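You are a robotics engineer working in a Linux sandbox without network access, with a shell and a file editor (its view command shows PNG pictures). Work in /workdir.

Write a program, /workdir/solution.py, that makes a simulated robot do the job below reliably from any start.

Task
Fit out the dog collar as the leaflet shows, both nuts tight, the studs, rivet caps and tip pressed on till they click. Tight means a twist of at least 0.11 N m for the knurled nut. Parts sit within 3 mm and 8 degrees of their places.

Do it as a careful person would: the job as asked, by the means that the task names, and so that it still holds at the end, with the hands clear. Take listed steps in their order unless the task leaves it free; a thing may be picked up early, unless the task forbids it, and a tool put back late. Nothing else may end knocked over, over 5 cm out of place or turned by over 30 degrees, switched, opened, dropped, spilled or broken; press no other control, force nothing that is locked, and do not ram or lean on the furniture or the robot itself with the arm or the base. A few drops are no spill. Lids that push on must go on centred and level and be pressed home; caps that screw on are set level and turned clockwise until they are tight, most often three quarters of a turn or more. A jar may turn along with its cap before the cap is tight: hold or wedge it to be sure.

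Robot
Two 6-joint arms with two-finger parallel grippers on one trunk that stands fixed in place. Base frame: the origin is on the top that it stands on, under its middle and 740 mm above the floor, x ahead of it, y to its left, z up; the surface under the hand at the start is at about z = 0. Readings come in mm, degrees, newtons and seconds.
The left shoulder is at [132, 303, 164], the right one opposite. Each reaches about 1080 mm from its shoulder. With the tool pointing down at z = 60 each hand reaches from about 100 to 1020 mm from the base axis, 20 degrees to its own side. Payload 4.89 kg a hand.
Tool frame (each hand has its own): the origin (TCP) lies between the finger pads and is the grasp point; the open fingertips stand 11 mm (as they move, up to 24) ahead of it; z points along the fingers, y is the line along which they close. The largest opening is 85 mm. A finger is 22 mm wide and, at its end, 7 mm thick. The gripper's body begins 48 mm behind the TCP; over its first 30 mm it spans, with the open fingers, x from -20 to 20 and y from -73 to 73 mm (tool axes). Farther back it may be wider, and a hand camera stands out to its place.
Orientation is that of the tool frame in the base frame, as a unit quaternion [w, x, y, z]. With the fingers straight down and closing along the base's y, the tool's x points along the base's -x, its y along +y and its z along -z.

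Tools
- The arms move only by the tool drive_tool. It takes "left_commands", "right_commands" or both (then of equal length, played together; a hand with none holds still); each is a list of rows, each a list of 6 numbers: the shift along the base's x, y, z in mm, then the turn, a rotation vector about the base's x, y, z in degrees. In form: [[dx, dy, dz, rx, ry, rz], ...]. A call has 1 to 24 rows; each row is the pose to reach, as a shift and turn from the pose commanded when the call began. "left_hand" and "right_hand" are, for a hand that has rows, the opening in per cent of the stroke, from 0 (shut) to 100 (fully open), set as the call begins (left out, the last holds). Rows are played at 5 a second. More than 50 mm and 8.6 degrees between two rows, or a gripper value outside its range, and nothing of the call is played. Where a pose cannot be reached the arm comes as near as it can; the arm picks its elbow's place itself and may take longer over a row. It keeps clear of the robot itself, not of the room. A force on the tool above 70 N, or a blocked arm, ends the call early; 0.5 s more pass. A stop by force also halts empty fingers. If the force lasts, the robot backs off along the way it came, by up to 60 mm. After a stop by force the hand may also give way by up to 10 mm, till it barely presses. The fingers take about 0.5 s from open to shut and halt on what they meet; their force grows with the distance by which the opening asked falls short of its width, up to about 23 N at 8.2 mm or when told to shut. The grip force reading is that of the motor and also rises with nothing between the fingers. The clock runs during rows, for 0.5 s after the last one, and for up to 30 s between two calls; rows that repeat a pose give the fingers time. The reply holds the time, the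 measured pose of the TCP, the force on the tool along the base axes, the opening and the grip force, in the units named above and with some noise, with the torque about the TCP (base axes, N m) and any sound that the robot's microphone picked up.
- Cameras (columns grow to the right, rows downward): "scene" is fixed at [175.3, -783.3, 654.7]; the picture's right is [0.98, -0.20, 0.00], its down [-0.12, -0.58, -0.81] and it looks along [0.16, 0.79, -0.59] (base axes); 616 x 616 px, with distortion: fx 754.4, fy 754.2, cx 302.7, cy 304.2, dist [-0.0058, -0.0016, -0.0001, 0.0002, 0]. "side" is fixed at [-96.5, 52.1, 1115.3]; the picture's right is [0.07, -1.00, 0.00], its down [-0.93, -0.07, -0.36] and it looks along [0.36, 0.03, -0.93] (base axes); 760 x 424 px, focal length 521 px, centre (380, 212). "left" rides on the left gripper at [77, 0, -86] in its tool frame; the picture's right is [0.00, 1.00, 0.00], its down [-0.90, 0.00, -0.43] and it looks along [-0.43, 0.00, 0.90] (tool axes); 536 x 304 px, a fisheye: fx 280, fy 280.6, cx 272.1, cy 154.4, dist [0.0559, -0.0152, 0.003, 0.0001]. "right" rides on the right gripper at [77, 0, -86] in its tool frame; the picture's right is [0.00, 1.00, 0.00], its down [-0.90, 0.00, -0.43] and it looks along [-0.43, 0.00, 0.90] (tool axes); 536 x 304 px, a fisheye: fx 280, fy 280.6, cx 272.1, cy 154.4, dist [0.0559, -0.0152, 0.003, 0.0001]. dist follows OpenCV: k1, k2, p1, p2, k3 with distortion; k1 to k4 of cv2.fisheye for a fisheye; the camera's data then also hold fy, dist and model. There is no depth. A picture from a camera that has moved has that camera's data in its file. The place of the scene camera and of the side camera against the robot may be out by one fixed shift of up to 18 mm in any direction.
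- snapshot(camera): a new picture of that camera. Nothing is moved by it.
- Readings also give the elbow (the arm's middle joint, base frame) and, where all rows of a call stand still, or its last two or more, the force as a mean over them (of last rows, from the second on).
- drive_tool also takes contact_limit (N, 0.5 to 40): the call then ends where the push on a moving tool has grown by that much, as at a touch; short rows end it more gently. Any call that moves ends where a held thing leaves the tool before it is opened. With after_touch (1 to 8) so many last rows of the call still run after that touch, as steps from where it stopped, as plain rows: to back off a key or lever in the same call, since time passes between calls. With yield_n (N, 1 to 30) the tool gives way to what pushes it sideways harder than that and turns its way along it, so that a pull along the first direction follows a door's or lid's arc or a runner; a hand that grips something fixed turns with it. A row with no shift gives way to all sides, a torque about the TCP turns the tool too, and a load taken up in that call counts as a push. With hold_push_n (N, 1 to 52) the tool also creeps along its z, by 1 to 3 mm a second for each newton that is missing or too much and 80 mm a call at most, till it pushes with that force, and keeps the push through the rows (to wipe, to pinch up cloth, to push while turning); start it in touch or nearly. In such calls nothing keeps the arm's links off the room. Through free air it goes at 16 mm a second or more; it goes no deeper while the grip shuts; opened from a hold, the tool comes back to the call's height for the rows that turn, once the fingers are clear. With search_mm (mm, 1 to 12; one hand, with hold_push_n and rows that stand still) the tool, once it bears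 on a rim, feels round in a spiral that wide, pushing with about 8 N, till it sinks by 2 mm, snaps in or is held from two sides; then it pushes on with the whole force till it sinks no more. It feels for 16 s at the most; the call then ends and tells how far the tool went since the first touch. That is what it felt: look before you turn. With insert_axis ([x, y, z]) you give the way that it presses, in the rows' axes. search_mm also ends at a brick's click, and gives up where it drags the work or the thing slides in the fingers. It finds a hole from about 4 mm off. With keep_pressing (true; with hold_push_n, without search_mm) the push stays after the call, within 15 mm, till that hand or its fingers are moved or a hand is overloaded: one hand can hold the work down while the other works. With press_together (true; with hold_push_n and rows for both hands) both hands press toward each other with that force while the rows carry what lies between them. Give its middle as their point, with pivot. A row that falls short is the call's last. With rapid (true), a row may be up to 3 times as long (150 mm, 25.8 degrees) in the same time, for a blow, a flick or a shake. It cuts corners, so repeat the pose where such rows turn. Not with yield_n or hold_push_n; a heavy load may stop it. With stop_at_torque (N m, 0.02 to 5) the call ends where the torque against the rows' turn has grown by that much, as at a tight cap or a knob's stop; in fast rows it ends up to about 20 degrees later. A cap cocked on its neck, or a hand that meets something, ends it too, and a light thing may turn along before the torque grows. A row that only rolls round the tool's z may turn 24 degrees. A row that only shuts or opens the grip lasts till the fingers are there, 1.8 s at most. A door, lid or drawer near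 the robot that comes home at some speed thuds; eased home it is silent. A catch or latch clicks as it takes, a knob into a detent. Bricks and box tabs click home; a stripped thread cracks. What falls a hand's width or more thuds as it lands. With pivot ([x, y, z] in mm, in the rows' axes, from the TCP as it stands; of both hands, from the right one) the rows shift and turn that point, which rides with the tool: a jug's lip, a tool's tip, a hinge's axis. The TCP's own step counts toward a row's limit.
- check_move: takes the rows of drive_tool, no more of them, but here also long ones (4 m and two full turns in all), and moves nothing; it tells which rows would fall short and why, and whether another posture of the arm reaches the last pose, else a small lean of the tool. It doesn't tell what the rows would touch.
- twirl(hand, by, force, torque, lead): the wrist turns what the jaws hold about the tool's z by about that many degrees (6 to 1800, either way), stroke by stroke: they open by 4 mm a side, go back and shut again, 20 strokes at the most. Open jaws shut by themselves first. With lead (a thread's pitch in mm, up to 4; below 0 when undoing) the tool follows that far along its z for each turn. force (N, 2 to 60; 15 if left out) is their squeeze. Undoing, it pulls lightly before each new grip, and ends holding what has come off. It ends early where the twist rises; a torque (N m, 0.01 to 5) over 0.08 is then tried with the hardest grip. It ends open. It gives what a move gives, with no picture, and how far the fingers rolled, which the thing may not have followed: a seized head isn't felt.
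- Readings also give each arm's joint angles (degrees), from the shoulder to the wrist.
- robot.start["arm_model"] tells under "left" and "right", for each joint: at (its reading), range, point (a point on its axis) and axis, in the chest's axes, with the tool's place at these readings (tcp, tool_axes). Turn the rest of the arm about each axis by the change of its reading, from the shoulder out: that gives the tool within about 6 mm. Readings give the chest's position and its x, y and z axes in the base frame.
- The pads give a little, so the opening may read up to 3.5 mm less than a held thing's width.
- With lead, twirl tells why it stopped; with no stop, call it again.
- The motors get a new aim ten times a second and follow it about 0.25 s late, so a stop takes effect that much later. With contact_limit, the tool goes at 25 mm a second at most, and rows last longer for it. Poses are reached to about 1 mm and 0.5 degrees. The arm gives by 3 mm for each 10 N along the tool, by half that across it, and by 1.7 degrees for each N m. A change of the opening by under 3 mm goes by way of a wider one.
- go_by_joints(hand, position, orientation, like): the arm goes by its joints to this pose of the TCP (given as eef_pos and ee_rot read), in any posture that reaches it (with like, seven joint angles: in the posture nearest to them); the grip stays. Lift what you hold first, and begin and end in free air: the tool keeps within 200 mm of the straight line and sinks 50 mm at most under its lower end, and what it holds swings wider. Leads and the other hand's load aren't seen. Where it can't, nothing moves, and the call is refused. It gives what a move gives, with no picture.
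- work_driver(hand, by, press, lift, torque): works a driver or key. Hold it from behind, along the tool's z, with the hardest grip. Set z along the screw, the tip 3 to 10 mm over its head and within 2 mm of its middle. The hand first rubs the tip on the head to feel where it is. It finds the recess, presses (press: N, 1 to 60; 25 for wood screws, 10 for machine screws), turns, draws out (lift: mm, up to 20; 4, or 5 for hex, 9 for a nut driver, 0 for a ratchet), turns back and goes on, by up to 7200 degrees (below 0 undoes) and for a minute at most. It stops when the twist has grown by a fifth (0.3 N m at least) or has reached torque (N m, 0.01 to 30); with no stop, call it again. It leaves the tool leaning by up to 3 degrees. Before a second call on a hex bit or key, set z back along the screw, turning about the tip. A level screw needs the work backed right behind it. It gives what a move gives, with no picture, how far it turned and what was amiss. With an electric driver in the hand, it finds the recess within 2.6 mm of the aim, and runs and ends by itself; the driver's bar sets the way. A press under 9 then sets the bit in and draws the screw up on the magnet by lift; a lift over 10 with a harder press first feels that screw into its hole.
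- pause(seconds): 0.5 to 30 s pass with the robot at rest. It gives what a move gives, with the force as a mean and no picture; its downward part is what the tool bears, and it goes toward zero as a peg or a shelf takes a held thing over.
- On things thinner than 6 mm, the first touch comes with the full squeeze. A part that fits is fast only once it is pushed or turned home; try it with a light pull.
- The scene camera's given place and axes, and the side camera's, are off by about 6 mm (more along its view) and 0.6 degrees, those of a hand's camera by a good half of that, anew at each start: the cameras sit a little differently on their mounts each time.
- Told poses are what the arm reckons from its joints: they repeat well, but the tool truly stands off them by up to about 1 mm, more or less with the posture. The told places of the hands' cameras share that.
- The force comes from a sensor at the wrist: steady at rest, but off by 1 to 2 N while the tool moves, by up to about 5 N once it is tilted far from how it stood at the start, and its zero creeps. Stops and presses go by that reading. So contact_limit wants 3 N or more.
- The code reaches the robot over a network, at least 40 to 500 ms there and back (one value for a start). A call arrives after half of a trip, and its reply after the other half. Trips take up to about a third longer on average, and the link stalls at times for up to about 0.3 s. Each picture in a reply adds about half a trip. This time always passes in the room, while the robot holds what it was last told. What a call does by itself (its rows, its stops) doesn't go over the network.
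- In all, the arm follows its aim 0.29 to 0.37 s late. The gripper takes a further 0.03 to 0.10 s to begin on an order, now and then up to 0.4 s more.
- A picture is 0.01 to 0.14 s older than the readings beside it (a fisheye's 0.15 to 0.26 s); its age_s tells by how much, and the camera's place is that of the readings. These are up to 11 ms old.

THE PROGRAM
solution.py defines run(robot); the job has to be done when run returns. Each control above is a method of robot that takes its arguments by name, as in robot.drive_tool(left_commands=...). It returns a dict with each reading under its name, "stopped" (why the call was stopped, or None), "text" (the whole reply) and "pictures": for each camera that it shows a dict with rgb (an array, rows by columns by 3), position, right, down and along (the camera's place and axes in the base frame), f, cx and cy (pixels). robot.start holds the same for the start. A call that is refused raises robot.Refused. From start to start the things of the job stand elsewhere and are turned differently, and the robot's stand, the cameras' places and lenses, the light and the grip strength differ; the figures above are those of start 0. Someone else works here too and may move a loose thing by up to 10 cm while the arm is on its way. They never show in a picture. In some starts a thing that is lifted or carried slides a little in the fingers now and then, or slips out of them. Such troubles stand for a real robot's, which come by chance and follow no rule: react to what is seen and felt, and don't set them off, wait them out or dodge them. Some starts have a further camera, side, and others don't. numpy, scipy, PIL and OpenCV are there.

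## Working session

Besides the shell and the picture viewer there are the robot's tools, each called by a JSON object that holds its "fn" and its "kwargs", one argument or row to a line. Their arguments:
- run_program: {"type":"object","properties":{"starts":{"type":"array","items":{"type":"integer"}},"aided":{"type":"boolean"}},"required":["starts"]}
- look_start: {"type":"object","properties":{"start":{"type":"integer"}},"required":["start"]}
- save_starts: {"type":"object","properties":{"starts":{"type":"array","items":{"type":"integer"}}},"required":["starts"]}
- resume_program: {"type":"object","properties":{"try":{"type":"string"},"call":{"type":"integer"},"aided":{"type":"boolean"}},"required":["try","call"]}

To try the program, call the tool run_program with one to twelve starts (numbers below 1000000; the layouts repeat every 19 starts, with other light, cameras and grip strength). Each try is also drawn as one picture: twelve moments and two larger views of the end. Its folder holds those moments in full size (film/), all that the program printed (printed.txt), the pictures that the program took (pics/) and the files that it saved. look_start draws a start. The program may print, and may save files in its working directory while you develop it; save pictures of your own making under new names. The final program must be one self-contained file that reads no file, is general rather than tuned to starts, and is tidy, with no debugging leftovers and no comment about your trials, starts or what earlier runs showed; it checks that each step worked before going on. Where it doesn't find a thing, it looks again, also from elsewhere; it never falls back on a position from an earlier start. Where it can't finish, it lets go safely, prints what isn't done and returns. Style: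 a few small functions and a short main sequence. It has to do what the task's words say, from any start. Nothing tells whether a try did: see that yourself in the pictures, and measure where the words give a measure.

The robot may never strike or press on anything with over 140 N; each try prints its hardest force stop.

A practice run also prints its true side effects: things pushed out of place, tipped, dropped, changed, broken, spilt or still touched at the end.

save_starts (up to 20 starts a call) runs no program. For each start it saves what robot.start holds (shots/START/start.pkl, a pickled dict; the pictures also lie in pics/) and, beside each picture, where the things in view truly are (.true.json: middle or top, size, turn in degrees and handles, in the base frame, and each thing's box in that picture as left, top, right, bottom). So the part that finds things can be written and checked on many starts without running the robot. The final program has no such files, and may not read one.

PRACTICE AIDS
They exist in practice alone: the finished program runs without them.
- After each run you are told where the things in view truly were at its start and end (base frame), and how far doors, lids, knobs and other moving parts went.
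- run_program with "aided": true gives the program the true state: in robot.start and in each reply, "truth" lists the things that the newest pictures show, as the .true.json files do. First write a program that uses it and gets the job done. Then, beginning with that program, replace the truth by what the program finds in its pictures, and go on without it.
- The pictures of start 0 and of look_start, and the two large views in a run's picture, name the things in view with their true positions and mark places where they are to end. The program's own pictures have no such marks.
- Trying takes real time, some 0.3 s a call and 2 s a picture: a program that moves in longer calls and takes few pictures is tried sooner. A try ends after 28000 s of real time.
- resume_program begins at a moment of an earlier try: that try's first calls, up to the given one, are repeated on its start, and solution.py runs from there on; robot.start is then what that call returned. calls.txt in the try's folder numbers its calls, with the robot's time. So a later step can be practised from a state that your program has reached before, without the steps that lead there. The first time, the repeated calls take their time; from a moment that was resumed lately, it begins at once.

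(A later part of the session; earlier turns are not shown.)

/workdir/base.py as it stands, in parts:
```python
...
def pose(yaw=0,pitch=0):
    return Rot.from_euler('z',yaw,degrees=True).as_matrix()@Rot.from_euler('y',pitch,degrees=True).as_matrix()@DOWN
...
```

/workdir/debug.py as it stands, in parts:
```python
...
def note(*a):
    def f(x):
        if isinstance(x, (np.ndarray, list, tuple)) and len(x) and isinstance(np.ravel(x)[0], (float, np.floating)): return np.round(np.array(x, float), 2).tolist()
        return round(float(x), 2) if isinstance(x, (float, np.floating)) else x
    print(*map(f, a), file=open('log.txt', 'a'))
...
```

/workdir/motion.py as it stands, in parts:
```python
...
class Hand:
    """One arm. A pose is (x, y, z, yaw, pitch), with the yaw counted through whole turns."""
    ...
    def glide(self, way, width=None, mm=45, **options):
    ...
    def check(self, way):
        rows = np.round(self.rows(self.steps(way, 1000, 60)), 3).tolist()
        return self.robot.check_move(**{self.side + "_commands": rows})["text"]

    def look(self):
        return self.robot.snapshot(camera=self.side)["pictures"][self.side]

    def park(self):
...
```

{"fn": "run_program", "kwargs": {
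  "starts": [1,2,3,4,5,6],
  "aided": true
}}

```text
start 1: the program ran to its end; ended at 30 s after 21 calls; force stops 0; side effects: none; picture: runs/011_start1/film.png
truly, at the start (base frame, mm): buckle middle [178.0, 252.0, 16.0], turned -83.0 degrees; lead ring middle [185.0, 188.0, 16.0], turned -83.0 degrees; cover tab middle [222.0, 114.0, 16.0], turned -83.0 degrees; name plate middle [167.0, 107.0, 15.0], turned -83.0 degrees; knurled nut middle [409.0, 20.0, 5.0], turned -71.0 degrees; rivet cap middle [467.0, 152.0, 5.0], turned 19.0 degrees; knurled nut middle [280.0, 38.0, 5.0], turned -177.0 degrees; rivet cap middle [434.0, 192.0, 5.0], turned 159.0 degrees; stone stud middle [277.0, -6.0, 7.0], turned 71.0 degrees; cone stud middle [183.0, -62.0, 9.0], turned 38.0 degrees; stone stud middle [227.0, -139.0, 7.0], turned -173.0 degrees; stone stud middle [467.0, 19.0, 7.0], turned 36.0 degrees; cone stud middle [152.0, -292.0, 9.0], turned -23.0 degrees; stone stud middle [397.0, -81.0, 7.0], turned 162.0 degrees; strap tip middle [262.0, -320.0, 5.0], turned 1.0 degrees; leaflet middle [533.0, -274.0, 133.0], turned -89.0 degrees
truly, at the end (base frame, mm): buckle middle [178.0, 252.0, 16.0], turned -83.0 degrees; lead ring middle [185.0, 188.0, 16.0], turned -83.0 degrees; cover tab middle [222.0, 114.0, 16.0], turned -83.0 degrees; name plate middle [167.0, 107.0, 15.0], turned -83.0 degrees; knurled nut middle [409.0, 20.0, 5.0], turned -71.0 degrees; rivet cap middle [467.0, 152.0, 5.0], turned 19.0 degrees; knurled nut middle [280.0, 38.0, 5.0], turned -177.0 degrees; rivet cap middle [434.0, 192.0, 5.0], turned 159.0 degrees; stone stud middle [277.0, -6.0, 7.0], turned 71.0 degrees; cone stud middle [183.0, -62.0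, 9.0], turned 38.0 degrees; stone stud middle [227.0, -139.0, 7.0], turned -173.0 degrees; stone stud middle [467.0, 19.0, 7.0], turned 36.0 degrees; cone stud middle [152.0, -292.0, 9.0], turned -23.0 degrees; stone stud middle [397.0, -81.0, 7.0], turned 162.0 degrees; strap tip middle [262.0, -320.0, 5.0], turned 1.0 degrees; leaflet middle [533.0, -274.0, 133.0], turned -89.0 degrees
real 40 from 18:03:59

start 2: the program ran to its end; ended at 40 s after 22 calls; force stops 0; side effects: none; picture: runs/011_start2/film.png
truly, at the start (base frame, mm): buckle middle [280.0, 205.0, 16.0], turned -105.0 degrees; lead ring middle [263.0, 143.0, 16.0], turned -105.0 degrees; cover tab middle [269.0, 61.0, 16.0], turned -105.0 degrees; name plate middle [215.0, 75.0, 15.0], turned -105.0 degrees; knurled nut middle [516.0, 44.0, 5.0], turned 174.0 degrees; rivet cap middle [495.0, -77.0, 5.0], turned 171.0 degrees; knurled nut middle [311.0, -66.0, 5.0], turned 137.0 degrees; rivet cap middle [317.0, -139.0, 5.0], turned -93.0 degrees; stone stud middle [497.0, -10.0, 7.0], turned 116.0 degrees; cone stud middle [255.0, -124.0, 9.0], turned 169.0 degrees; stone stud middle [296.0, -430.0, 7.0], turned -58.0 degrees; stone stud middle [220.0, -31.0, 7.0], turned 95.0 degrees; cone stud middle [253.0, -55.0, 9.0], turned -44.0 degrees; stone stud middle [171.0, -360.0, 7.0], turned 15.0 degrees; strap tip middle [323.0, -37.0, 5.0], turned -149.0 degrees; leaflet middle [567.0, -381.0, 133.0], turned -89.0 degrees
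truly, at the end (base frame, mm): buckle middle [280.0, 205.0, 16.0], turned -105.0 degrees; lead ring middle [263.0, 143.0, 16.0], turned -105.0 degrees; cover tab middle [269.0, 61.0, 16.0], turned -105.0 degrees; name plate middle [215.0, 75.0, 15.0], turned -105.0 degrees; knurled nut middle [516.0, 44.0, 5.0], turned 174.0 degrees; rivet cap middle [495.0, -77.0, 5.0], turned 171.0 degrees; knurled nut middle [311.0, -66.0, 5.0], turned 137.0 degrees; rivet cap middle [317.0, -139.0, 5.0], turned -93.0 degrees; stone stud middle [497.0, -10.0, 7.0], turned 116.0 degrees; cone stud middle [255.0, -124.0, 9.0], turned 169.0 degrees; stone stud middle [296.0, -430.0, 7.0], turned -58.0 degrees; stone stud middle [220.0, -31.0, 7.0], turned 95.0 degrees; cone stud middle [253.0, -55.0, 9.0], turned -44.0 degrees; stone stud middle [171.0, -360.0, 7.0], turned 15.0 degrees; strap tip middle [323.0, -37.0, 5.0], turned -149.0 degrees; leaflet middle [567.0, -381.0, 133.0], turned -89.0 degrees
real 45 from 18:03:54

start 3: the program ran to its end; ended at 30 s after 22 calls; force stops 0; side effects: none; picture: runs/011_start3/film.png
truly, at the start (base frame, mm): buckle middle [275.0, 302.0, 16.0], turned -90.0 degrees; lead ring middle [275.0, 238.0, 16.0], turned -90.0 degrees; cover tab middle [303.0, 160.0, 16.0], turned -90.0 degrees; name plate middle [247.0, 160.0, 15.0], turned -90.0 degrees; knurled nut middle [472.0, 63.0, 5.0], turned -121.0 degrees; rivet cap middle [112.0, -34.0, 5.0], turned -141.0 degrees; knurled nut middle [310.0, 52.0, 5.0], turned -92.0 degrees; rivet cap middle [169.0, 354.0, 5.0], turned -133.0 degrees; stone stud middle [273.0, -139.0, 7.0], turned 95.0 degrees; cone stud middle [340.0, -336.0, 9.0], turned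 19.0 degrees; stone stud middle [487.0, -2.0, 7.0], turned -14.0 degrees; stone stud middle [449.0, -25.0, 7.0], turned -78.0 degrees; cone stud middle [184.0, 64.0, 9.0], turned -71.0 degrees; stone stud middle [219.0, 74.0, 7.0], turned -28.0 degrees; strap tip middle [174.0, -238.0, 5.0], turned 64.0 degrees; leaflet middle [581.0, -283.0, 133.0], turned -83.0 degrees
truly, at the end (base frame, mm): buckle middle [275.0, 302.0, 16.0], turned -90.0 degrees; lead ring middle [275.0, 238.0, 16.0], turned -90.0 degrees; cover tab middle [303.0, 160.0, 16.0], turned -90.0 degrees; name plate middle [247.0, 160.0, 15.0], turned -90.0 degrees; knurled nut middle [472.0, 63.0, 5.0], turned -121.0 degrees; rivet cap middle [112.0, -34.0, 5.0], turned -141.0 degrees; knurled nut middle [310.0, 52.0, 5.0], turned -92.0 degrees; stone stud middle [273.0, -139.0, 7.0], turned 95.0 degrees; cone stud middle [340.0, -336.0, 9.0], turned 19.0 degrees; stone stud middle [487.0, -2.0, 7.0], turned -14.0 degrees; stone stud middle [449.0, -25.0, 7.0], turned -78.0 degrees; cone stud middle [184.0, 64.0, 9.0], turned -71.0 degrees; stone stud middle [219.0, 74.0, 7.0], turned -28.0 degrees; strap tip middle [174.0, -238.0, 5.0], turned 64.0 degrees; leaflet middle [581.0, -283.0, 133.0], turned -83.0 degrees; tip rest middle [280.0, -225.0, 8.0], turned -90.0 degrees
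real 39 from 18:04:00

start 4: the program ran to its end; ended at 34 s after 22 calls; force stops 0; side effects: none; picture: runs/011_start4/film.png
truly, at the start (base frame, mm): buckle middle [260.0, 152.0, 16.0], turned -89.0 degrees; lead ring middle [261.0, 88.0, 16.0], turned -89.0 degrees; cover tab middle [291.0, 11.0, 16.0], turned -89.0 degrees; name plate middle [235.0, 10.0, 15.0], turned -89.0 degrees; knurled nut middle [440.0, 215.0, 5.0], turned -37.0 degrees; rivet cap middle [464.0, 14.0, 5.0], turned 30.0 degrees; knurled nut middle [482.0, 176.0, 5.0], turned -59.0 degrees; rivet cap middle [231.0, -286.0, 5.0], turned 69.0 degrees; stone stud middle [486.0, -177.0, 7.0], turned -104.0 degrees; cone stud middle [137.0, -148.0, 9.0], turned 71.0 degrees; stone stud middle [195.0, -432.0, 7.0], turned -45.0 degrees; stone stud middle [232.0, -216.0, 7.0], turned 66.0 degrees; cone stud middle [140.0, -202.0, 9.0], turned 3.0 degrees; stone stud middle [226.0, -173.0, 7.0], turned -115.0 degrees; strap tip middle [279.0, -134.0, 5.0], turned 96.0 degrees; leaflet middle [615.0, -460.0, 133.0], turned -90.0 degrees
truly, at the end (base frame, mm): buckle middle [260.0, 152.0, 16.0], turned -89.0 degrees; lead ring middle [261.0, 88.0, 16.0], turned -89.0 degrees; cover tab middle [291.0, 11.0, 16.0], turned -89.0 degrees; name plate middle [235.0, 10.0, 15.0], turned -89.0 degrees; knurled nut middle [440.0, 215.0, 5.0], turned -37.0 degrees; rivet cap middle [464.0, 14.0, 5.0], turned 30.0 degrees; knurled nut middle [482.0, 176.0, 5.0], turned -59.0 degrees; rivet cap middle [231.0, -286.0, 5.0], turned 69.0 degrees; stone stud middle [486.0, -177.0, 7.0], turned -104.0 degrees; cone stud middle [137.0, -148.0, 9.0], turned 71.0 degrees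; stone stud middle [195.0, -432.0, 7.0], turned -45.0 degrees; stone stud middle [232.0, -216.0, 7.0], turned 66.0 degrees; cone stud middle [140.0, -202.0, 9.0], turned 3.0 degrees; stone stud middle [226.0, -173.0, 7.0], turned -115.0 degrees; strap tip middle [279.0, -134.0, 5.0], turned 96.0 degrees; tip rest middle [280.0, -425.0, 8.0], turned -90.0 degrees
real 37 from 18:04:31

start 5: the program ran to its end; ended at 29 s after 21 calls; force stops 0; side effects: none; picture: runs/011_start5/film.png
truly, at the start (base frame, mm): buckle middle [186.0, 289.0, 16.0], turned -90.0 degrees; lead ring middle [187.0, 225.0, 16.0], turned -90.0 degrees; cover tab middle [215.0, 147.0, 16.0], turned -90.0 degrees; name plate middle [159.0, 147.0, 15.0], turned -90.0 degrees; knurled nut middle [105.0, 259.0, 5.0], turned -8.0 degrees; rivet cap middle [214.0, -50.0, 5.0], turned -87.0 degrees; knurled nut middle [164.0, -65.0, 5.0], turned -146.0 degrees; rivet cap middle [26.0, -94.0, 5.0], turned -34.0 degrees; stone stud middle [99.0, 221.0, 7.0], turned 52.0 degrees; cone stud middle [35.0, 99.0, 9.0], turned 36.0 degrees; stone stud middle [385.0, 131.0, 7.0], turned -50.0 degrees; stone stud middle [108.0, 34.0, 7.0], turned 95.0 degrees; cone stud middle [361.0, 26.0, 9.0], turned -122.0 degrees; stone stud middle [59.0, 279.0, 7.0], turned -106.0 degrees; strap tip middle [76.0, -66.0, 5.0], turned -143.0 degrees; pattern card middle [506.0, 193.0, 76.0], turned -88.0 degrees
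truly, at the end (base frame, mm): buckle middle [186.0, 289.0, 16.0], turned -90.0 degrees; lead ring middle [187.0, 225.0, 16.0], turned -90.0 degrees; cover tab middle [215.0, 147.0, 16.0], turned -90.0 degrees; name plate middle [159.0, 147.0, 15.0], turned -90.0 degrees; knurled nut middle [105.0, 259.0, 5.0], turned -8.0 degrees; rivet cap middle [214.0, -50.0, 5.0], turned -87.0 degrees; knurled nut middle [164.0, -65.0, 5.0], turned -146.0 degrees; rivet cap middle [26.0, -94.0, 5.0], turned -34.0 degrees; stone stud middle [99.0, 221.0, 7.0], turned 52.0 degrees; cone stud middle [35.0, 99.0, 9.0], turned 36.0 degrees; stone stud middle [385.0, 131.0, 7.0], turned -50.0 degrees; stone stud middle [108.0, 34.0, 7.0], turned 95.0 degrees; cone stud middle [361.0, 26.0, 9.0], turned -122.0 degrees; stone stud middle [59.0, 279.0, 7.0], turned -106.0 degrees; strap tip middle [76.0, -66.0, 5.0], turned -143.0 degrees; leaflet middle [484.0, -287.0, 133.0], turned -80.0 degrees
real 38 from 18:03:59

start 6: the program ran to its end; ended at 33 s after 21 calls; force stops 0; side effects: none; picture: runs/011_start6/film.png
truly, at the start (base frame, mm): buckle middle [257.0, 20.0, 16.0], turned -89.0 degrees; lead ring middle [258.0, -45.0, 16.0], turned -89.0 degrees; cover tab middle [287.0, -122.0, 16.0], turned -89.0 degrees; name plate middle [231.0, -123.0, 15.0], turned -89.0 degrees; knurled nut middle [460.0, 109.0, 5.0], turned -166.0 degrees; rivet cap middle [183.0, -415.0, 5.0], turned -176.0 degrees; knurled nut middle [370.0, 152.0, 5.0], turned 8.0 degrees; rivet cap middle [342.0, -71.0, 5.0], turned 4.0 degrees; stone stud middle [232.0, -275.0, 7.0], turned 63.0 degrees; cone stud middle [282.0, -330.0, 9.0], turned 172.0 degrees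; stone stud middle [295.0, -602.0, 7.0], turned -37.0 degrees; stone stud middle [217.0, -344.0, 7.0], turned -23.0 degrees; cone stud middle [274.0, -214.0, 9.0], turned -66.0 degrees; stone stud middle [264.0, -456.0, 7.0], turned 148.0 degrees; strap tip middle [171.0, -514.0, 5.0], turned -41.0 degrees; pattern card middle [646.0, -139.0, 76.0], turned -93.0 degrees
truly, at the end (base frame, mm): buckle middle [257.0, 20.0, 16.0], turned -89.0 degrees; lead ring middle [258.0, -45.0, 16.0], turned -89.0 degrees; cover tab middle [287.0, -122.0, 16.0], turned -89.0 degrees; name plate middle [231.0, -123.0, 15.0], turned -89.0 degrees; knurled nut middle [460.0, 109.0, 5.0], turned -166.0 degrees; rivet cap middle [183.0, -415.0, 5.0], turned -176.0 degrees; knurled nut middle [370.0, 152.0, 5.0], turned 8.0 degrees; rivet cap middle [342.0, -71.0, 5.0], turned 4.0 degrees; stone stud middle [232.0, -275.0, 7.0], turned 63.0 degrees; cone stud middle [282.0, -330.0, 9.0], turned 172.0 degrees; stone stud middle [295.0, -602.0, 7.0], turned -37.0 degrees; stone stud middle [217.0, -344.0, 7.0], turned -23.0 degrees; cone stud middle [274.0, -214.0, 9.0], turned -66.0 degrees; stone stud middle [264.0, -456.0, 7.0], turned 148.0 degrees; strap tip middle [171.0, -514.0, 5.0], turned -41.0 degrees; tip rest middle [280.0, -525.0, 8.0], turned -90.0 degrees
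real 39 from 18:04:33
```

```bash
cd /workdir; ls runs; ls runs/*_start5 runs/*_start5/pics; cat runs/*_start5/log.txt runs/*_start6/log.txt; cat runs/*_start[1-6]/printed.txt
```

```text
002_start0
003_start0
004_start0
005_start0
006_start0
007_start0
008_start0
010_start19
010_start38
010_start57
011_start1
011_start2
011_start3
011_start4
011_start5
011_start6
runs/011_start5:
calls.txt
film
film.png
log.txt
pics
printed.txt
rec.pkl
solution.py

runs/011_start5/pics:
000_left.json
000_left.png
000_right.json
000_right.png
000_scene.json
000_scene.png
000_side.json
000_side.png
006_right.json
006_right.png
009_right.json
009_right.png
011_right.json
011_right.png
013_right.json
013_right.png
016_right.json
016_right.png
018_right.json
018_right.png
020_right.json
020_right.png
023_right.json
023_right.png
025_right.json
025_right.png
  #1 1.2 2 l [422.8, 564.6, 339.7] 0 F [-0.2, 0.1, -0.3] Mz -0.01 w 85.2 0.0 head pan, tilt: [27.3, 69.3]
  #2 6.3 22 l [-75.3, 247.1, 540.1] -90 F [0.1, 0.1, -0.1] Mz 0.01 w 85.2 0.0 head pan, tilt: [27.3, 69.3]
  #3 8.2 6 r [369.9, 30.8, 340.0] 0 F [0.3, -0.6, -0.1] Mz -0.01 w 85.2 0.1 head pan, tilt: [27.3, 69.3]
  #4 11.2 11 r [369.6, -400.1, 249.9] 0 F [1.2, 0.7, -0.3] Mz 0.0 w 85.2 0.0 head pan, tilt: [27.3, 69.3]
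  #5 picture 0
  #6 13.5 7 r [370.2, -150.1, 249.5] 0 F [0.6, -0.2, 0.2] Mz -0.01 w 85.2 0.0 head pan, tilt: [27.3, 69.3]
  #7 picture 1
  #8 15.8 7 r [369.9, 100.3, 250.4] 0 F [1.0, 0.0, 0.7] Mz -0.02 w 85.2 0.0 head pan, tilt: [27.3, 69.3]
  #9 picture 2
  #10 18.1 7 r [370.3, 329.8, 250.2] 0 F [0.5, 0.5, 0.3] Mz -0.02 w 85.2 0.1 head pan, tilt: [27.3, 69.3]
  #11 picture 3
  #12 20.0 5 r [270.1, 299.8, 250.4] 7 F [1.3, 0.1, 0.6] Mz -0.03 w 85.2 0.0 head pan, tilt: [27.3, 69.3]
  #13 picture 4
  #14 22.1 6 r [270.0, 110.1, 249.8] 7 F [1.5, 1.5, -0.1] Mz 0.09 w 85.2 0.1 head pan, tilt: [27.3, 69.3]
  #15 picture 5
  #16 24.2 6 r [269.7, -110.1, 250.3] 5 F [1.1, 1.0, 0.0] Mz 0.04 w 85.2 0.1 head pan, tilt: [27.3, 69.3]
  #17 picture 6
  #18 26.3 6 r [319.9, -300.3, 249.8] 0 F [0.4, 1.8, 0.6] Mz 0.14 w 85.2 0.1 head pan, tilt: [27.3, 69.3]
  #19 picture 7
  #20 28.4 6 r [330.1, -519.5, 249.3] -8 F [1.0, 1.6, 1.4] Mz 0.12 w 85.2 0.0 head pan, tilt: [27.3, 69.3]
  #21 picture 8
  #1 1.4 3 l [474.3, -21.4, 340.2] 0 F [0.1, 0.2, -0.3] Mz -0.02 w 85.2 0.0 head pan, tilt: [-21.3, 64.1]
  #2 6.9 23 l [-75.0, 247.0, 539.3] -90 F [0.4, -0.4, 0.3] Mz 0.02 w 85.2 0.1 head pan, tilt: [-21.3, 64.1]
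  #3 9.2 7 r [370.0, -783.6, 339.9] 0 F [0.1, 0.9, 0.2] Mz -0.01 w 85.2 0.1 head pan, tilt: [-21.3, 64.1]
  #4 12.1 10 r [370.2, -399.7, 249.3] 0 F [-0.3, 1.0, -0.1] Mz 0.02 w 85.2 0.1 head pan, tilt: [-21.3, 64.1]
  #5 picture 0
  #6 14.8 7 r [369.7, -150.4, 250.8] 0 F [-0.3, 0.3, 0.5] Mz -0.01 w 85.2 0.1 head pan, tilt: [-21.3, 64.1]
  #7 picture 1
  #8 17.5 7 r [370.1, 99.9, 249.9] 0 F [-0.3, 0.7, 0.3] Mz 0.01 w 85.2 0.0 head pan, tilt: [-21.3, 64.1]
  #9 picture 2
  #10 20.1 7 r [369.5, 330.4, 249.7] 1 F [0.1, 0.2, 0.4] Mz 0.0 w 85.2 0.1 head pan, tilt: [-21.3, 64.1]
  #11 picture 3
  #12 22.4 5 r [271.1, 299.9, 250.7] 6 F [-0.4, 1.7, -0.4] Mz 0.13 w 85.2 0.0 head pan, tilt: [-21.3, 64.1]
  #13 picture 4
  #14 24.9 6 r [269.3, 109.8, 249.2] 7 F [-0.5, 1.6, 0.2] Mz 0.11 w 85.2 0.1 head pan, tilt: [-21.3, 64.1]
  #15 picture 5
  #16 27.4 6 r [270.3, -109.6, 250.1] 5 F [-0.1, 1.8, -0.3] Mz 0.12 w 85.2 0.0 head pan, tilt: [-21.3, 64.1]
  #17 picture 6
  #18 29.8 6 r [319.4, -300.2, 250.3] 0 F [-1.0, 2.5, 0.2] Mz 0.22 w 85.2 0.0 head pan, tilt: [-21.3, 64.1]
  #19 picture 7
  #20 32.3 6 r [330.1, -520.4, 250.4] -8 F [-0.4, 1.9, -0.6] Mz 0.17 w 85.2 0.1 head pan, tilt: [-21.3, 64.1]
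  #21 picture 8
real 40 from 18:03:59
real 45 from 18:03:54
real 39 from 18:04:00
real 37 from 18:04:31
real 38 from 18:03:59
real 39 from 18:04:33
```

```bash
cd /workdir && cat > rec.py <<'E'
import pickle,cv2,numpy as np,glob
def load(d):
    if '/' not in str(d): d=sorted(glob.glob(f'runs/*_start{d}'))[-1]
    out=[]; f=open(d+'/rec.pkl','rb')
    while True:
        try: n,kw,r=pickle.load(f)
        except (EOFError,pickle.UnpicklingError): break
        for p in r['pictures'].values(): p['rgb']=cv2.imdecode(p['rgb'],1)
        out.append((n,kw,r))
    return out
def pics(d):
    return [dict(list(r['pictures'].values())[0],truth=r.get('truth'),call=i,side=kw['camera']) for i,(n,kw,r) in enumerate(load(d)) if n=='snapshot']
def sheet(ims,out='v/a.png',cols=3,scale=1,rot=True,labels=None):
    ims=[cv2.resize(np.ascontiguousarray(i[::-1,::-1] if rot else i),None,fx=scale,fy=scale,interpolation=cv2.INTER_CUBIC) for i in ims]
    h=max(i.shape[0] for i in ims); w=max(i.shape[1] for i in ims)
    W=np.zeros((h*((len(ims)+cols-1)//cols),w*cols,3),np.uint8)
    for k,i in enumerate(ims):
        if i.ndim==2: i=np.dstack([i]*3)
        cv2.putText(i,str(labels[k] if labels else k),(3,12),0,.45,(255,255,0)); W[k//cols*h:k//cols*h+i.shape[0],k%cols*w:k%cols*w+i.shape[1]]=i
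    cv2.imwrite(out,W[...,::-1])
E
python -c "
from rec import *
sheet([p['rgb'] for p in pics(5)]+[p['rgb'] for p in pics(6)][3:])"
```

```text
(no output)
```

View /workdir/v/a.png

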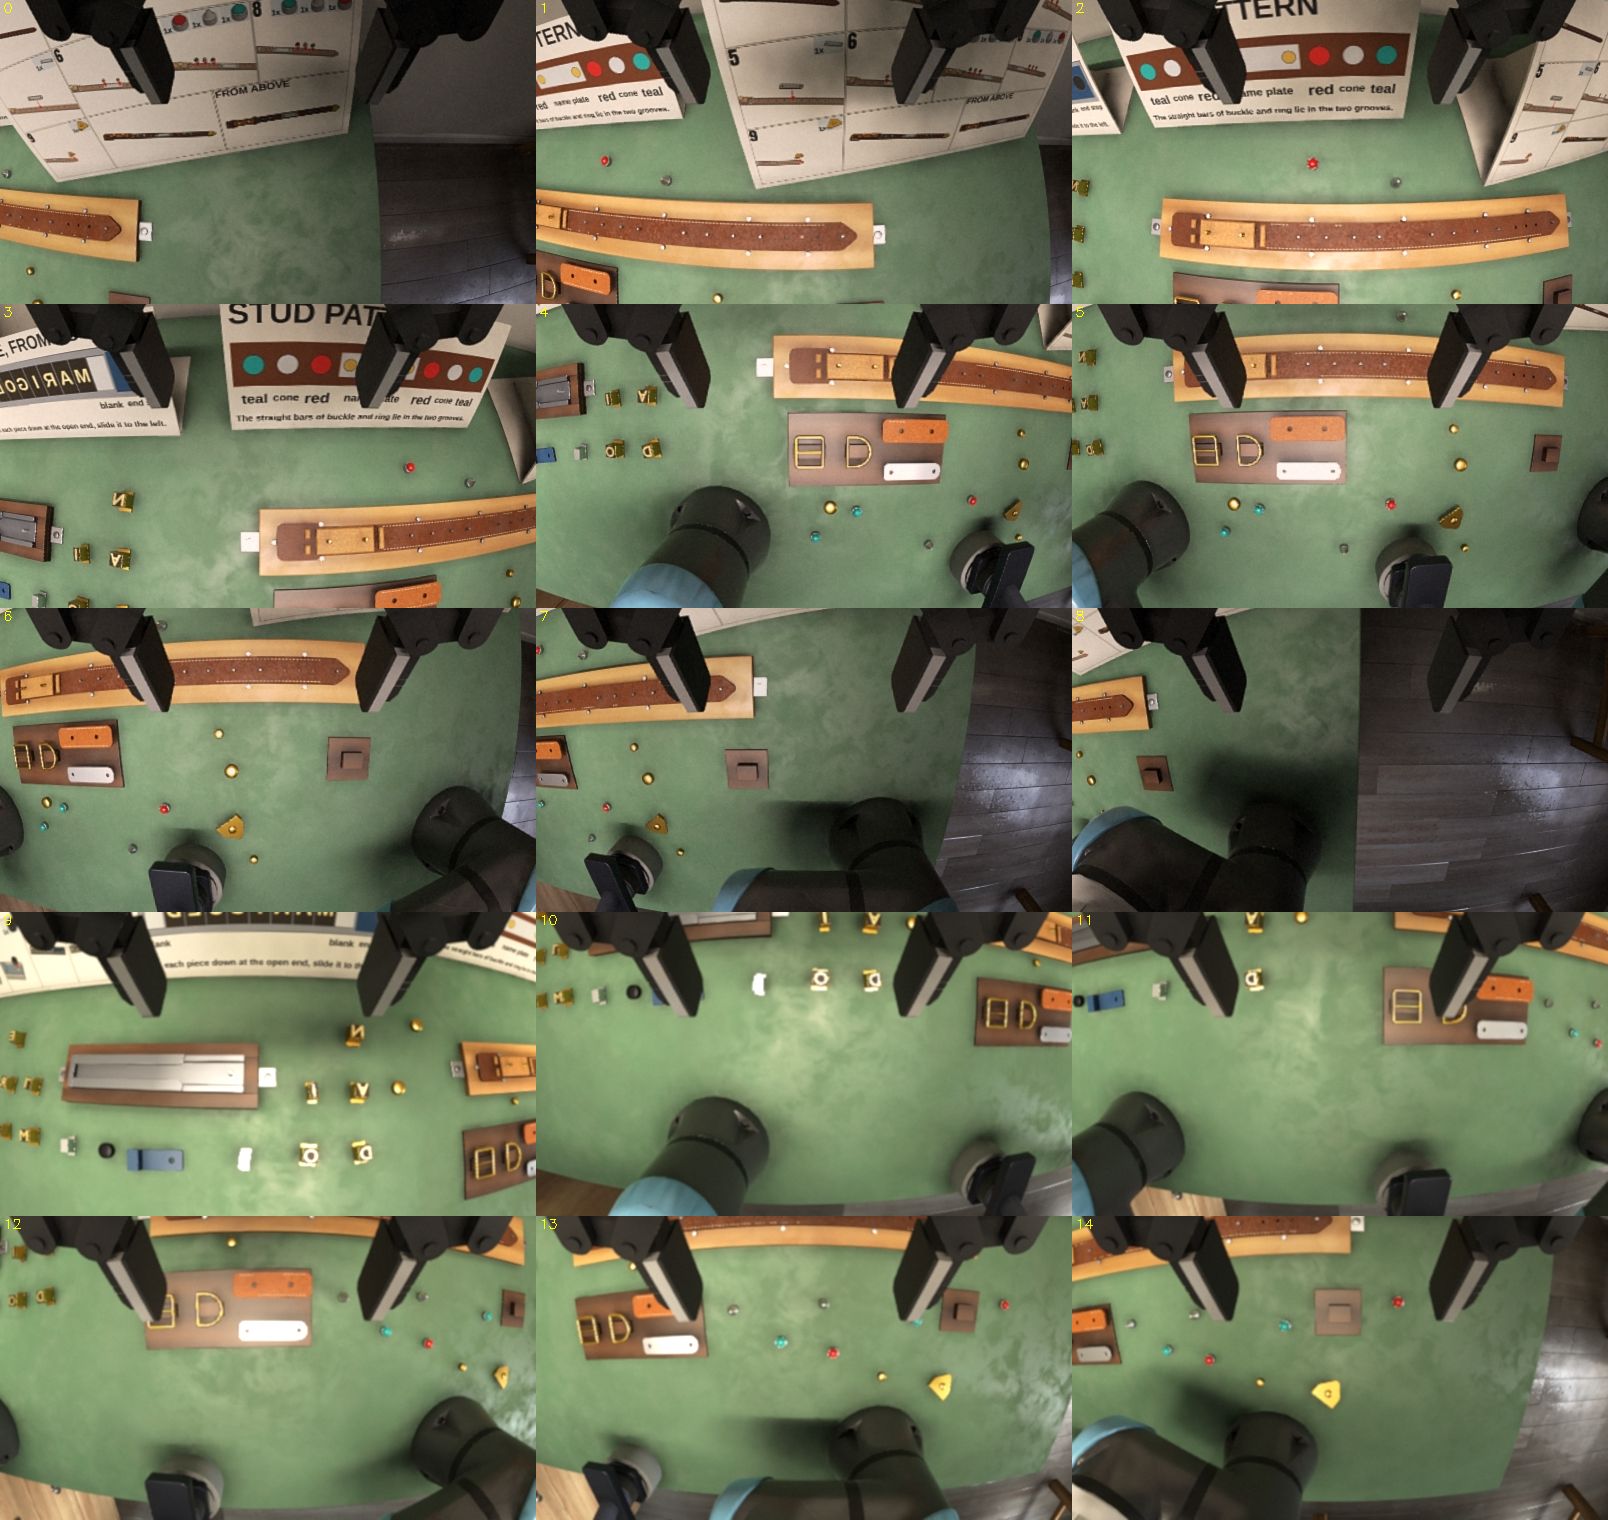

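```bash
cd /workdir && cat > explore9.py <<'E'


def run(robot):
    R, L = Hand(robot, 'right'), Hand(robot, 'left')
    L.park()
    R.glide([np.r_[R.pose[:2], max(R.pose[2], 340), R.pose[3:]], (345, R.pose[1], 340, 0, 0), (345, 50, 200, 0, 0)])
    def views(x, y, z, L):
        for yaw, pitch in L:
            R.glide([(x, y, z, yaw, pitch)]); R.glide([(x, y, z, yaw, pitch)]); R.look()
    k = {778.1: 0, 823.4: 1, 786.6: 2}[robot.start['pictures']['scene']['f']]
    views(345, 200, 70, [(0, 0), (90, 0), (180, 0), (90, 25), (0, -25)])
    if k == 0:
        for x, y in ((270, 50), (215, -20), (412, 5)):
            R.glide([(x, y, 70, 0, 0)]); views(x, y, 38, [(0, 0), (90, 0), (90, -35), (0, 30), (-75, -35)]); R.glide([(x, y, 70, 0, 0)])
    if k == 1:
        for x, y in ((203, 300), (214, 182)):
            R.glide([(x, y, 70, 0, 0)]); views(x, y, 55, [(0, 0), (95, 0), (95, -25), (95, 25), (5, 25), (5, -30), (-70, 0)]); R.glide([(x, y, 70, 0, 0)])
    if k == 2:
        R.glide([(310, -104, 70, 0, 0)])
        def test(x, y, yaws, pitch=0):
            for yaw in yaws:
                note(x, y, yaw, pitch); R.check([(310, y, 70, yaw, pitch), (x, y, 70, yaw, pitch), (x, y, 26, yaw, pitch)])
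        for x, y in ((26, -94), (13, -117), (35, 99), (53, 77), (76, -66), (83, -19), (59, 279), (169, 354), (227, 408), (80, 234)):
            test(x, y, (-90, -45, 0, 45, 90, 135, 180, 225))
        for x, y in ((144, -226), (174, -238), (231, -286), (262, -320), (296, -430), (264, -456), (222, -273), (197, -273)):
            b = np.degrees(np.arctan2(y + 420, x - 60)); test(x, y, (round(b) - 90, round(b), round(b) + 90, round(b) - 180))
        for x, y in ((171, -360), (183, -415), (171, -514), (111, -301), (152, -292), (217, -344)):
            b = round(np.degrees(np.arctan2(y + 420, x - 60)))
            for pitch in (15, 25, 35): test(x, y, (b,), pitch); test(x, y, (b - 180,), -pitch)
E
cat motion.py explore9.py debug.py > solution.py
```

```text
(no output)
```

{"fn": "run_program", "kwargs": {
  "starts": [19,38,57],
  "aided": true
}}

```text
start 19: the program ran to its end; ended at 121 s after 70 calls; force stops 0; side effects: none; picture: runs/012_start19/film.png
truly, at the start (base frame, mm): buckle middle [201.0, 323.0, 16.0], turned -85.0 degrees; lead ring middle [206.0, 259.0, 16.0], turned -85.0 degrees; cover tab middle [241.0, 184.0, 16.0], turned -85.0 degrees; name plate middle [186.0, 179.0, 15.0], turned -85.0 degrees; knurled nut middle [276.0, 66.0, 5.0], turned 92.0 degrees; rivet cap middle [260.0, 30.0, 5.0], turned 140.0 degrees; knurled nut middle [432.0, 84.0, 5.0], turned 30.0 degrees; rivet cap middle [53.0, 77.0, 5.0], turned -59.0 degrees; stone stud middle [200.0, -2.0, 7.0], turned 117.0 degrees; cone stud middle [407.0, 168.0, 9.0], turned -3.0 degrees; stone stud middle [221.0, -41.0, 7.0], turned 162.0 degrees; stone stud middle [461.0, 14.0, 7.0], turned 129.0 degrees; cone stud middle [418.0, 0.0, 9.0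], turned 152.0 degrees; stone stud middle [161.0, -303.0, 7.0], turned -46.0 degrees; strap tip middle [248.0, -104.0, 5.0], turned -149.0 degrees; pattern card middle [544.0, 620.0, 76.0], turned -90.0 degrees
truly, at the end (base frame, mm): buckle middle [201.0, 323.0, 16.0], turned -85.0 degrees; lead ring middle [206.0, 259.0, 16.0], turned -85.0 degrees; cover tab middle [241.0, 184.0, 16.0], turned -85.0 degrees; name plate middle [186.0, 179.0, 15.0], turned -85.0 degrees; knurled nut middle [276.0, 66.0, 5.0], turned 92.0 degrees; rivet cap middle [260.0, 30.0, 5.0], turned 140.0 degrees; knurled nut middle [432.0, 84.0, 5.0], turned 30.0 degrees; rivet cap middle [53.0, 77.0, 5.0], turned -59.0 degrees; stone stud middle [200.0, -2.0, 7.0], turned 117.0 degrees; cone stud middle [407.0, 168.0, 9.0], turned -3.0 degrees; stone stud middle [221.0, -41.0, 7.0], turned 162.0 degrees; stone stud middle [461.0, 14.0, 7.0], turned 129.0 degrees; cone stud middle [418.0, 0.0, 9.0], turned 152.0 degrees; stone stud middle [161.0, -303.0, 7.0], turned -46.0 degrees; strap tip middle [248.0, -104.0, 5.0], turned -149.0 degrees; collar strap middle [345.0, 48.0, 22.0], turned -90.0 degrees
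real 100 from 18:06:56

start 38: the program ran to its end; ended at 91 s after 64 calls; force stops 0; side effects: none; picture: runs/012_start38/film.png
truly, at the start (base frame, mm): buckle middle [201.0, 323.0, 16.0], turned -85.0 degrees; lead ring middle [206.0, 259.0, 16.0], turned -85.0 degrees; cover tab middle [241.0, 184.0, 16.0], turned -85.0 degrees; name plate middle [186.0, 179.0, 15.0], turned -85.0 degrees; knurled nut middle [276.0, 66.0, 5.0], turned 92.0 degrees; rivet cap middle [260.0, 30.0, 5.0], turned 140.0 degrees; knurled nut middle [432.0, 84.0, 5.0], turned 30.0 degrees; rivet cap middle [53.0, 77.0, 5.0], turned -59.0 degrees; stone stud middle [200.0, -2.0, 7.0], turned 117.0 degrees; cone stud middle [407.0, 168.0, 9.0], turned -3.0 degrees; stone stud middle [221.0, -41.0, 7.0], turned 162.0 degrees; stone stud middle [461.0, 14.0, 7.0], turned 129.0 degrees; cone stud middle [418.0, 0.0, 9.0], turned 152.0 degrees; stone stud middle [161.0, -303.0, 7.0], turned -46.0 degrees; strap tip middle [248.0, -104.0, 5.0], turned -149.0 degrees; collar strap middle [345.0, 48.0, 22.0], turned -90.0 degrees
truly, at the end (base frame, mm): buckle middle [201.0, 323.0, 16.0], turned -85.0 degrees; lead ring middle [206.0, 259.0, 16.0], turned -85.0 degrees; cover tab middle [241.0, 184.0, 16.0], turned -85.0 degrees; name plate middle [186.0, 179.0, 15.0], turned -85.0 degrees; knurled nut middle [276.0, 66.0, 5.0], turned 92.0 degrees; rivet cap middle [260.0, 30.0, 5.0], turned 140.0 degrees; knurled nut middle [432.0, 84.0, 5.0], turned 30.0 degrees; rivet cap middle [53.0, 77.0, 5.0], turned -59.0 degrees; stone stud middle [200.0, -2.0, 7.0], turned 117.0 degrees; cone stud middle [407.0, 168.0, 9.0], turned -3.0 degrees; stone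 stud middle [221.0, -41.0, 7.0], turned 162.0 degrees; stone stud middle [461.0, 14.0, 7.0], turned 129.0 degrees; cone stud middle [418.0, 0.0, 9.0], turned 152.0 degrees; stone stud middle [161.0, -303.0, 7.0], turned -46.0 degrees; strap tip middle [248.0, -104.0, 5.0], turned -149.0 degrees; parts rest middle [208.0, 241.0, 7.0], turned -85.0 degrees
real 81 from 18:06:54

start 57: the program ran to its end; ended at 56 s after 167 calls; force stops 0; side effects: none; picture: runs/012_start57/film.png
truly, at the start (base frame, mm): buckle middle [201.0, 323.0, 16.0], turned -85.0 degrees; lead ring middle [206.0, 259.0, 16.0], turned -85.0 degrees; cover tab middle [241.0, 184.0, 16.0], turned -85.0 degrees; name plate middle [186.0, 179.0, 15.0], turned -85.0 degrees; knurled nut middle [276.0, 66.0, 5.0], turned 92.0 degrees; rivet cap middle [260.0, 30.0, 5.0], turned 140.0 degrees; knurled nut middle [432.0, 84.0, 5.0], turned 30.0 degrees; rivet cap middle [53.0, 77.0, 5.0], turned -59.0 degrees; stone stud middle [200.0, -2.0, 7.0], turned 117.0 degrees; cone stud middle [407.0, 168.0, 9.0], turned -3.0 degrees; stone stud middle [221.0, -41.0, 7.0], turned 162.0 degrees; stone stud middle [461.0, 14.0, 7.0], turned 129.0 degrees; cone stud middle [418.0, 0.0, 9.0], turned 152.0 degrees; stone stud middle [161.0, -303.0, 7.0], turned -46.0 degrees; strap tip middle [248.0, -104.0, 5.0], turned -149.0 degrees; pattern card middle [544.0, 620.0, 76.0], turned -90.0 degrees
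truly, at the end (base frame, mm): buckle middle [201.0, 323.0, 16.0], turned -85.0 degrees; lead ring middle [206.0, 259.0, 16.0], turned -85.0 degrees; cover tab middle [241.0, 184.0, 16.0], turned -85.0 degrees; name plate middle [186.0, 179.0, 15.0], turned -85.0 degrees; knurled nut middle [276.0, 66.0, 5.0], turned 92.0 degrees; rivet cap middle [260.0, 30.0, 5.0], turned 140.0 degrees; knurled nut middle [432.0, 84.0, 5.0], turned 30.0 degrees; rivet cap middle [53.0, 77.0, 5.0], turned -59.0 degrees; stone stud middle [200.0, -2.0, 7.0], turned 117.0 degrees; cone stud middle [407.0, 168.0, 9.0], turned -3.0 degrees; stone stud middle [221.0, -41.0, 7.0], turned 162.0 degrees; stone stud middle [461.0, 14.0, 7.0], turned 129.0 degrees; cone stud middle [418.0, 0.0, 9.0], turned 152.0 degrees; stone stud middle [161.0, -303.0, 7.0], turned -46.0 degrees; strap tip middle [248.0, -104.0, 5.0], turned -149.0 degrees; tip rest middle [230.0, -225.0, 8.0], turned -90.0 degrees
real 64 from 18:06:55
```

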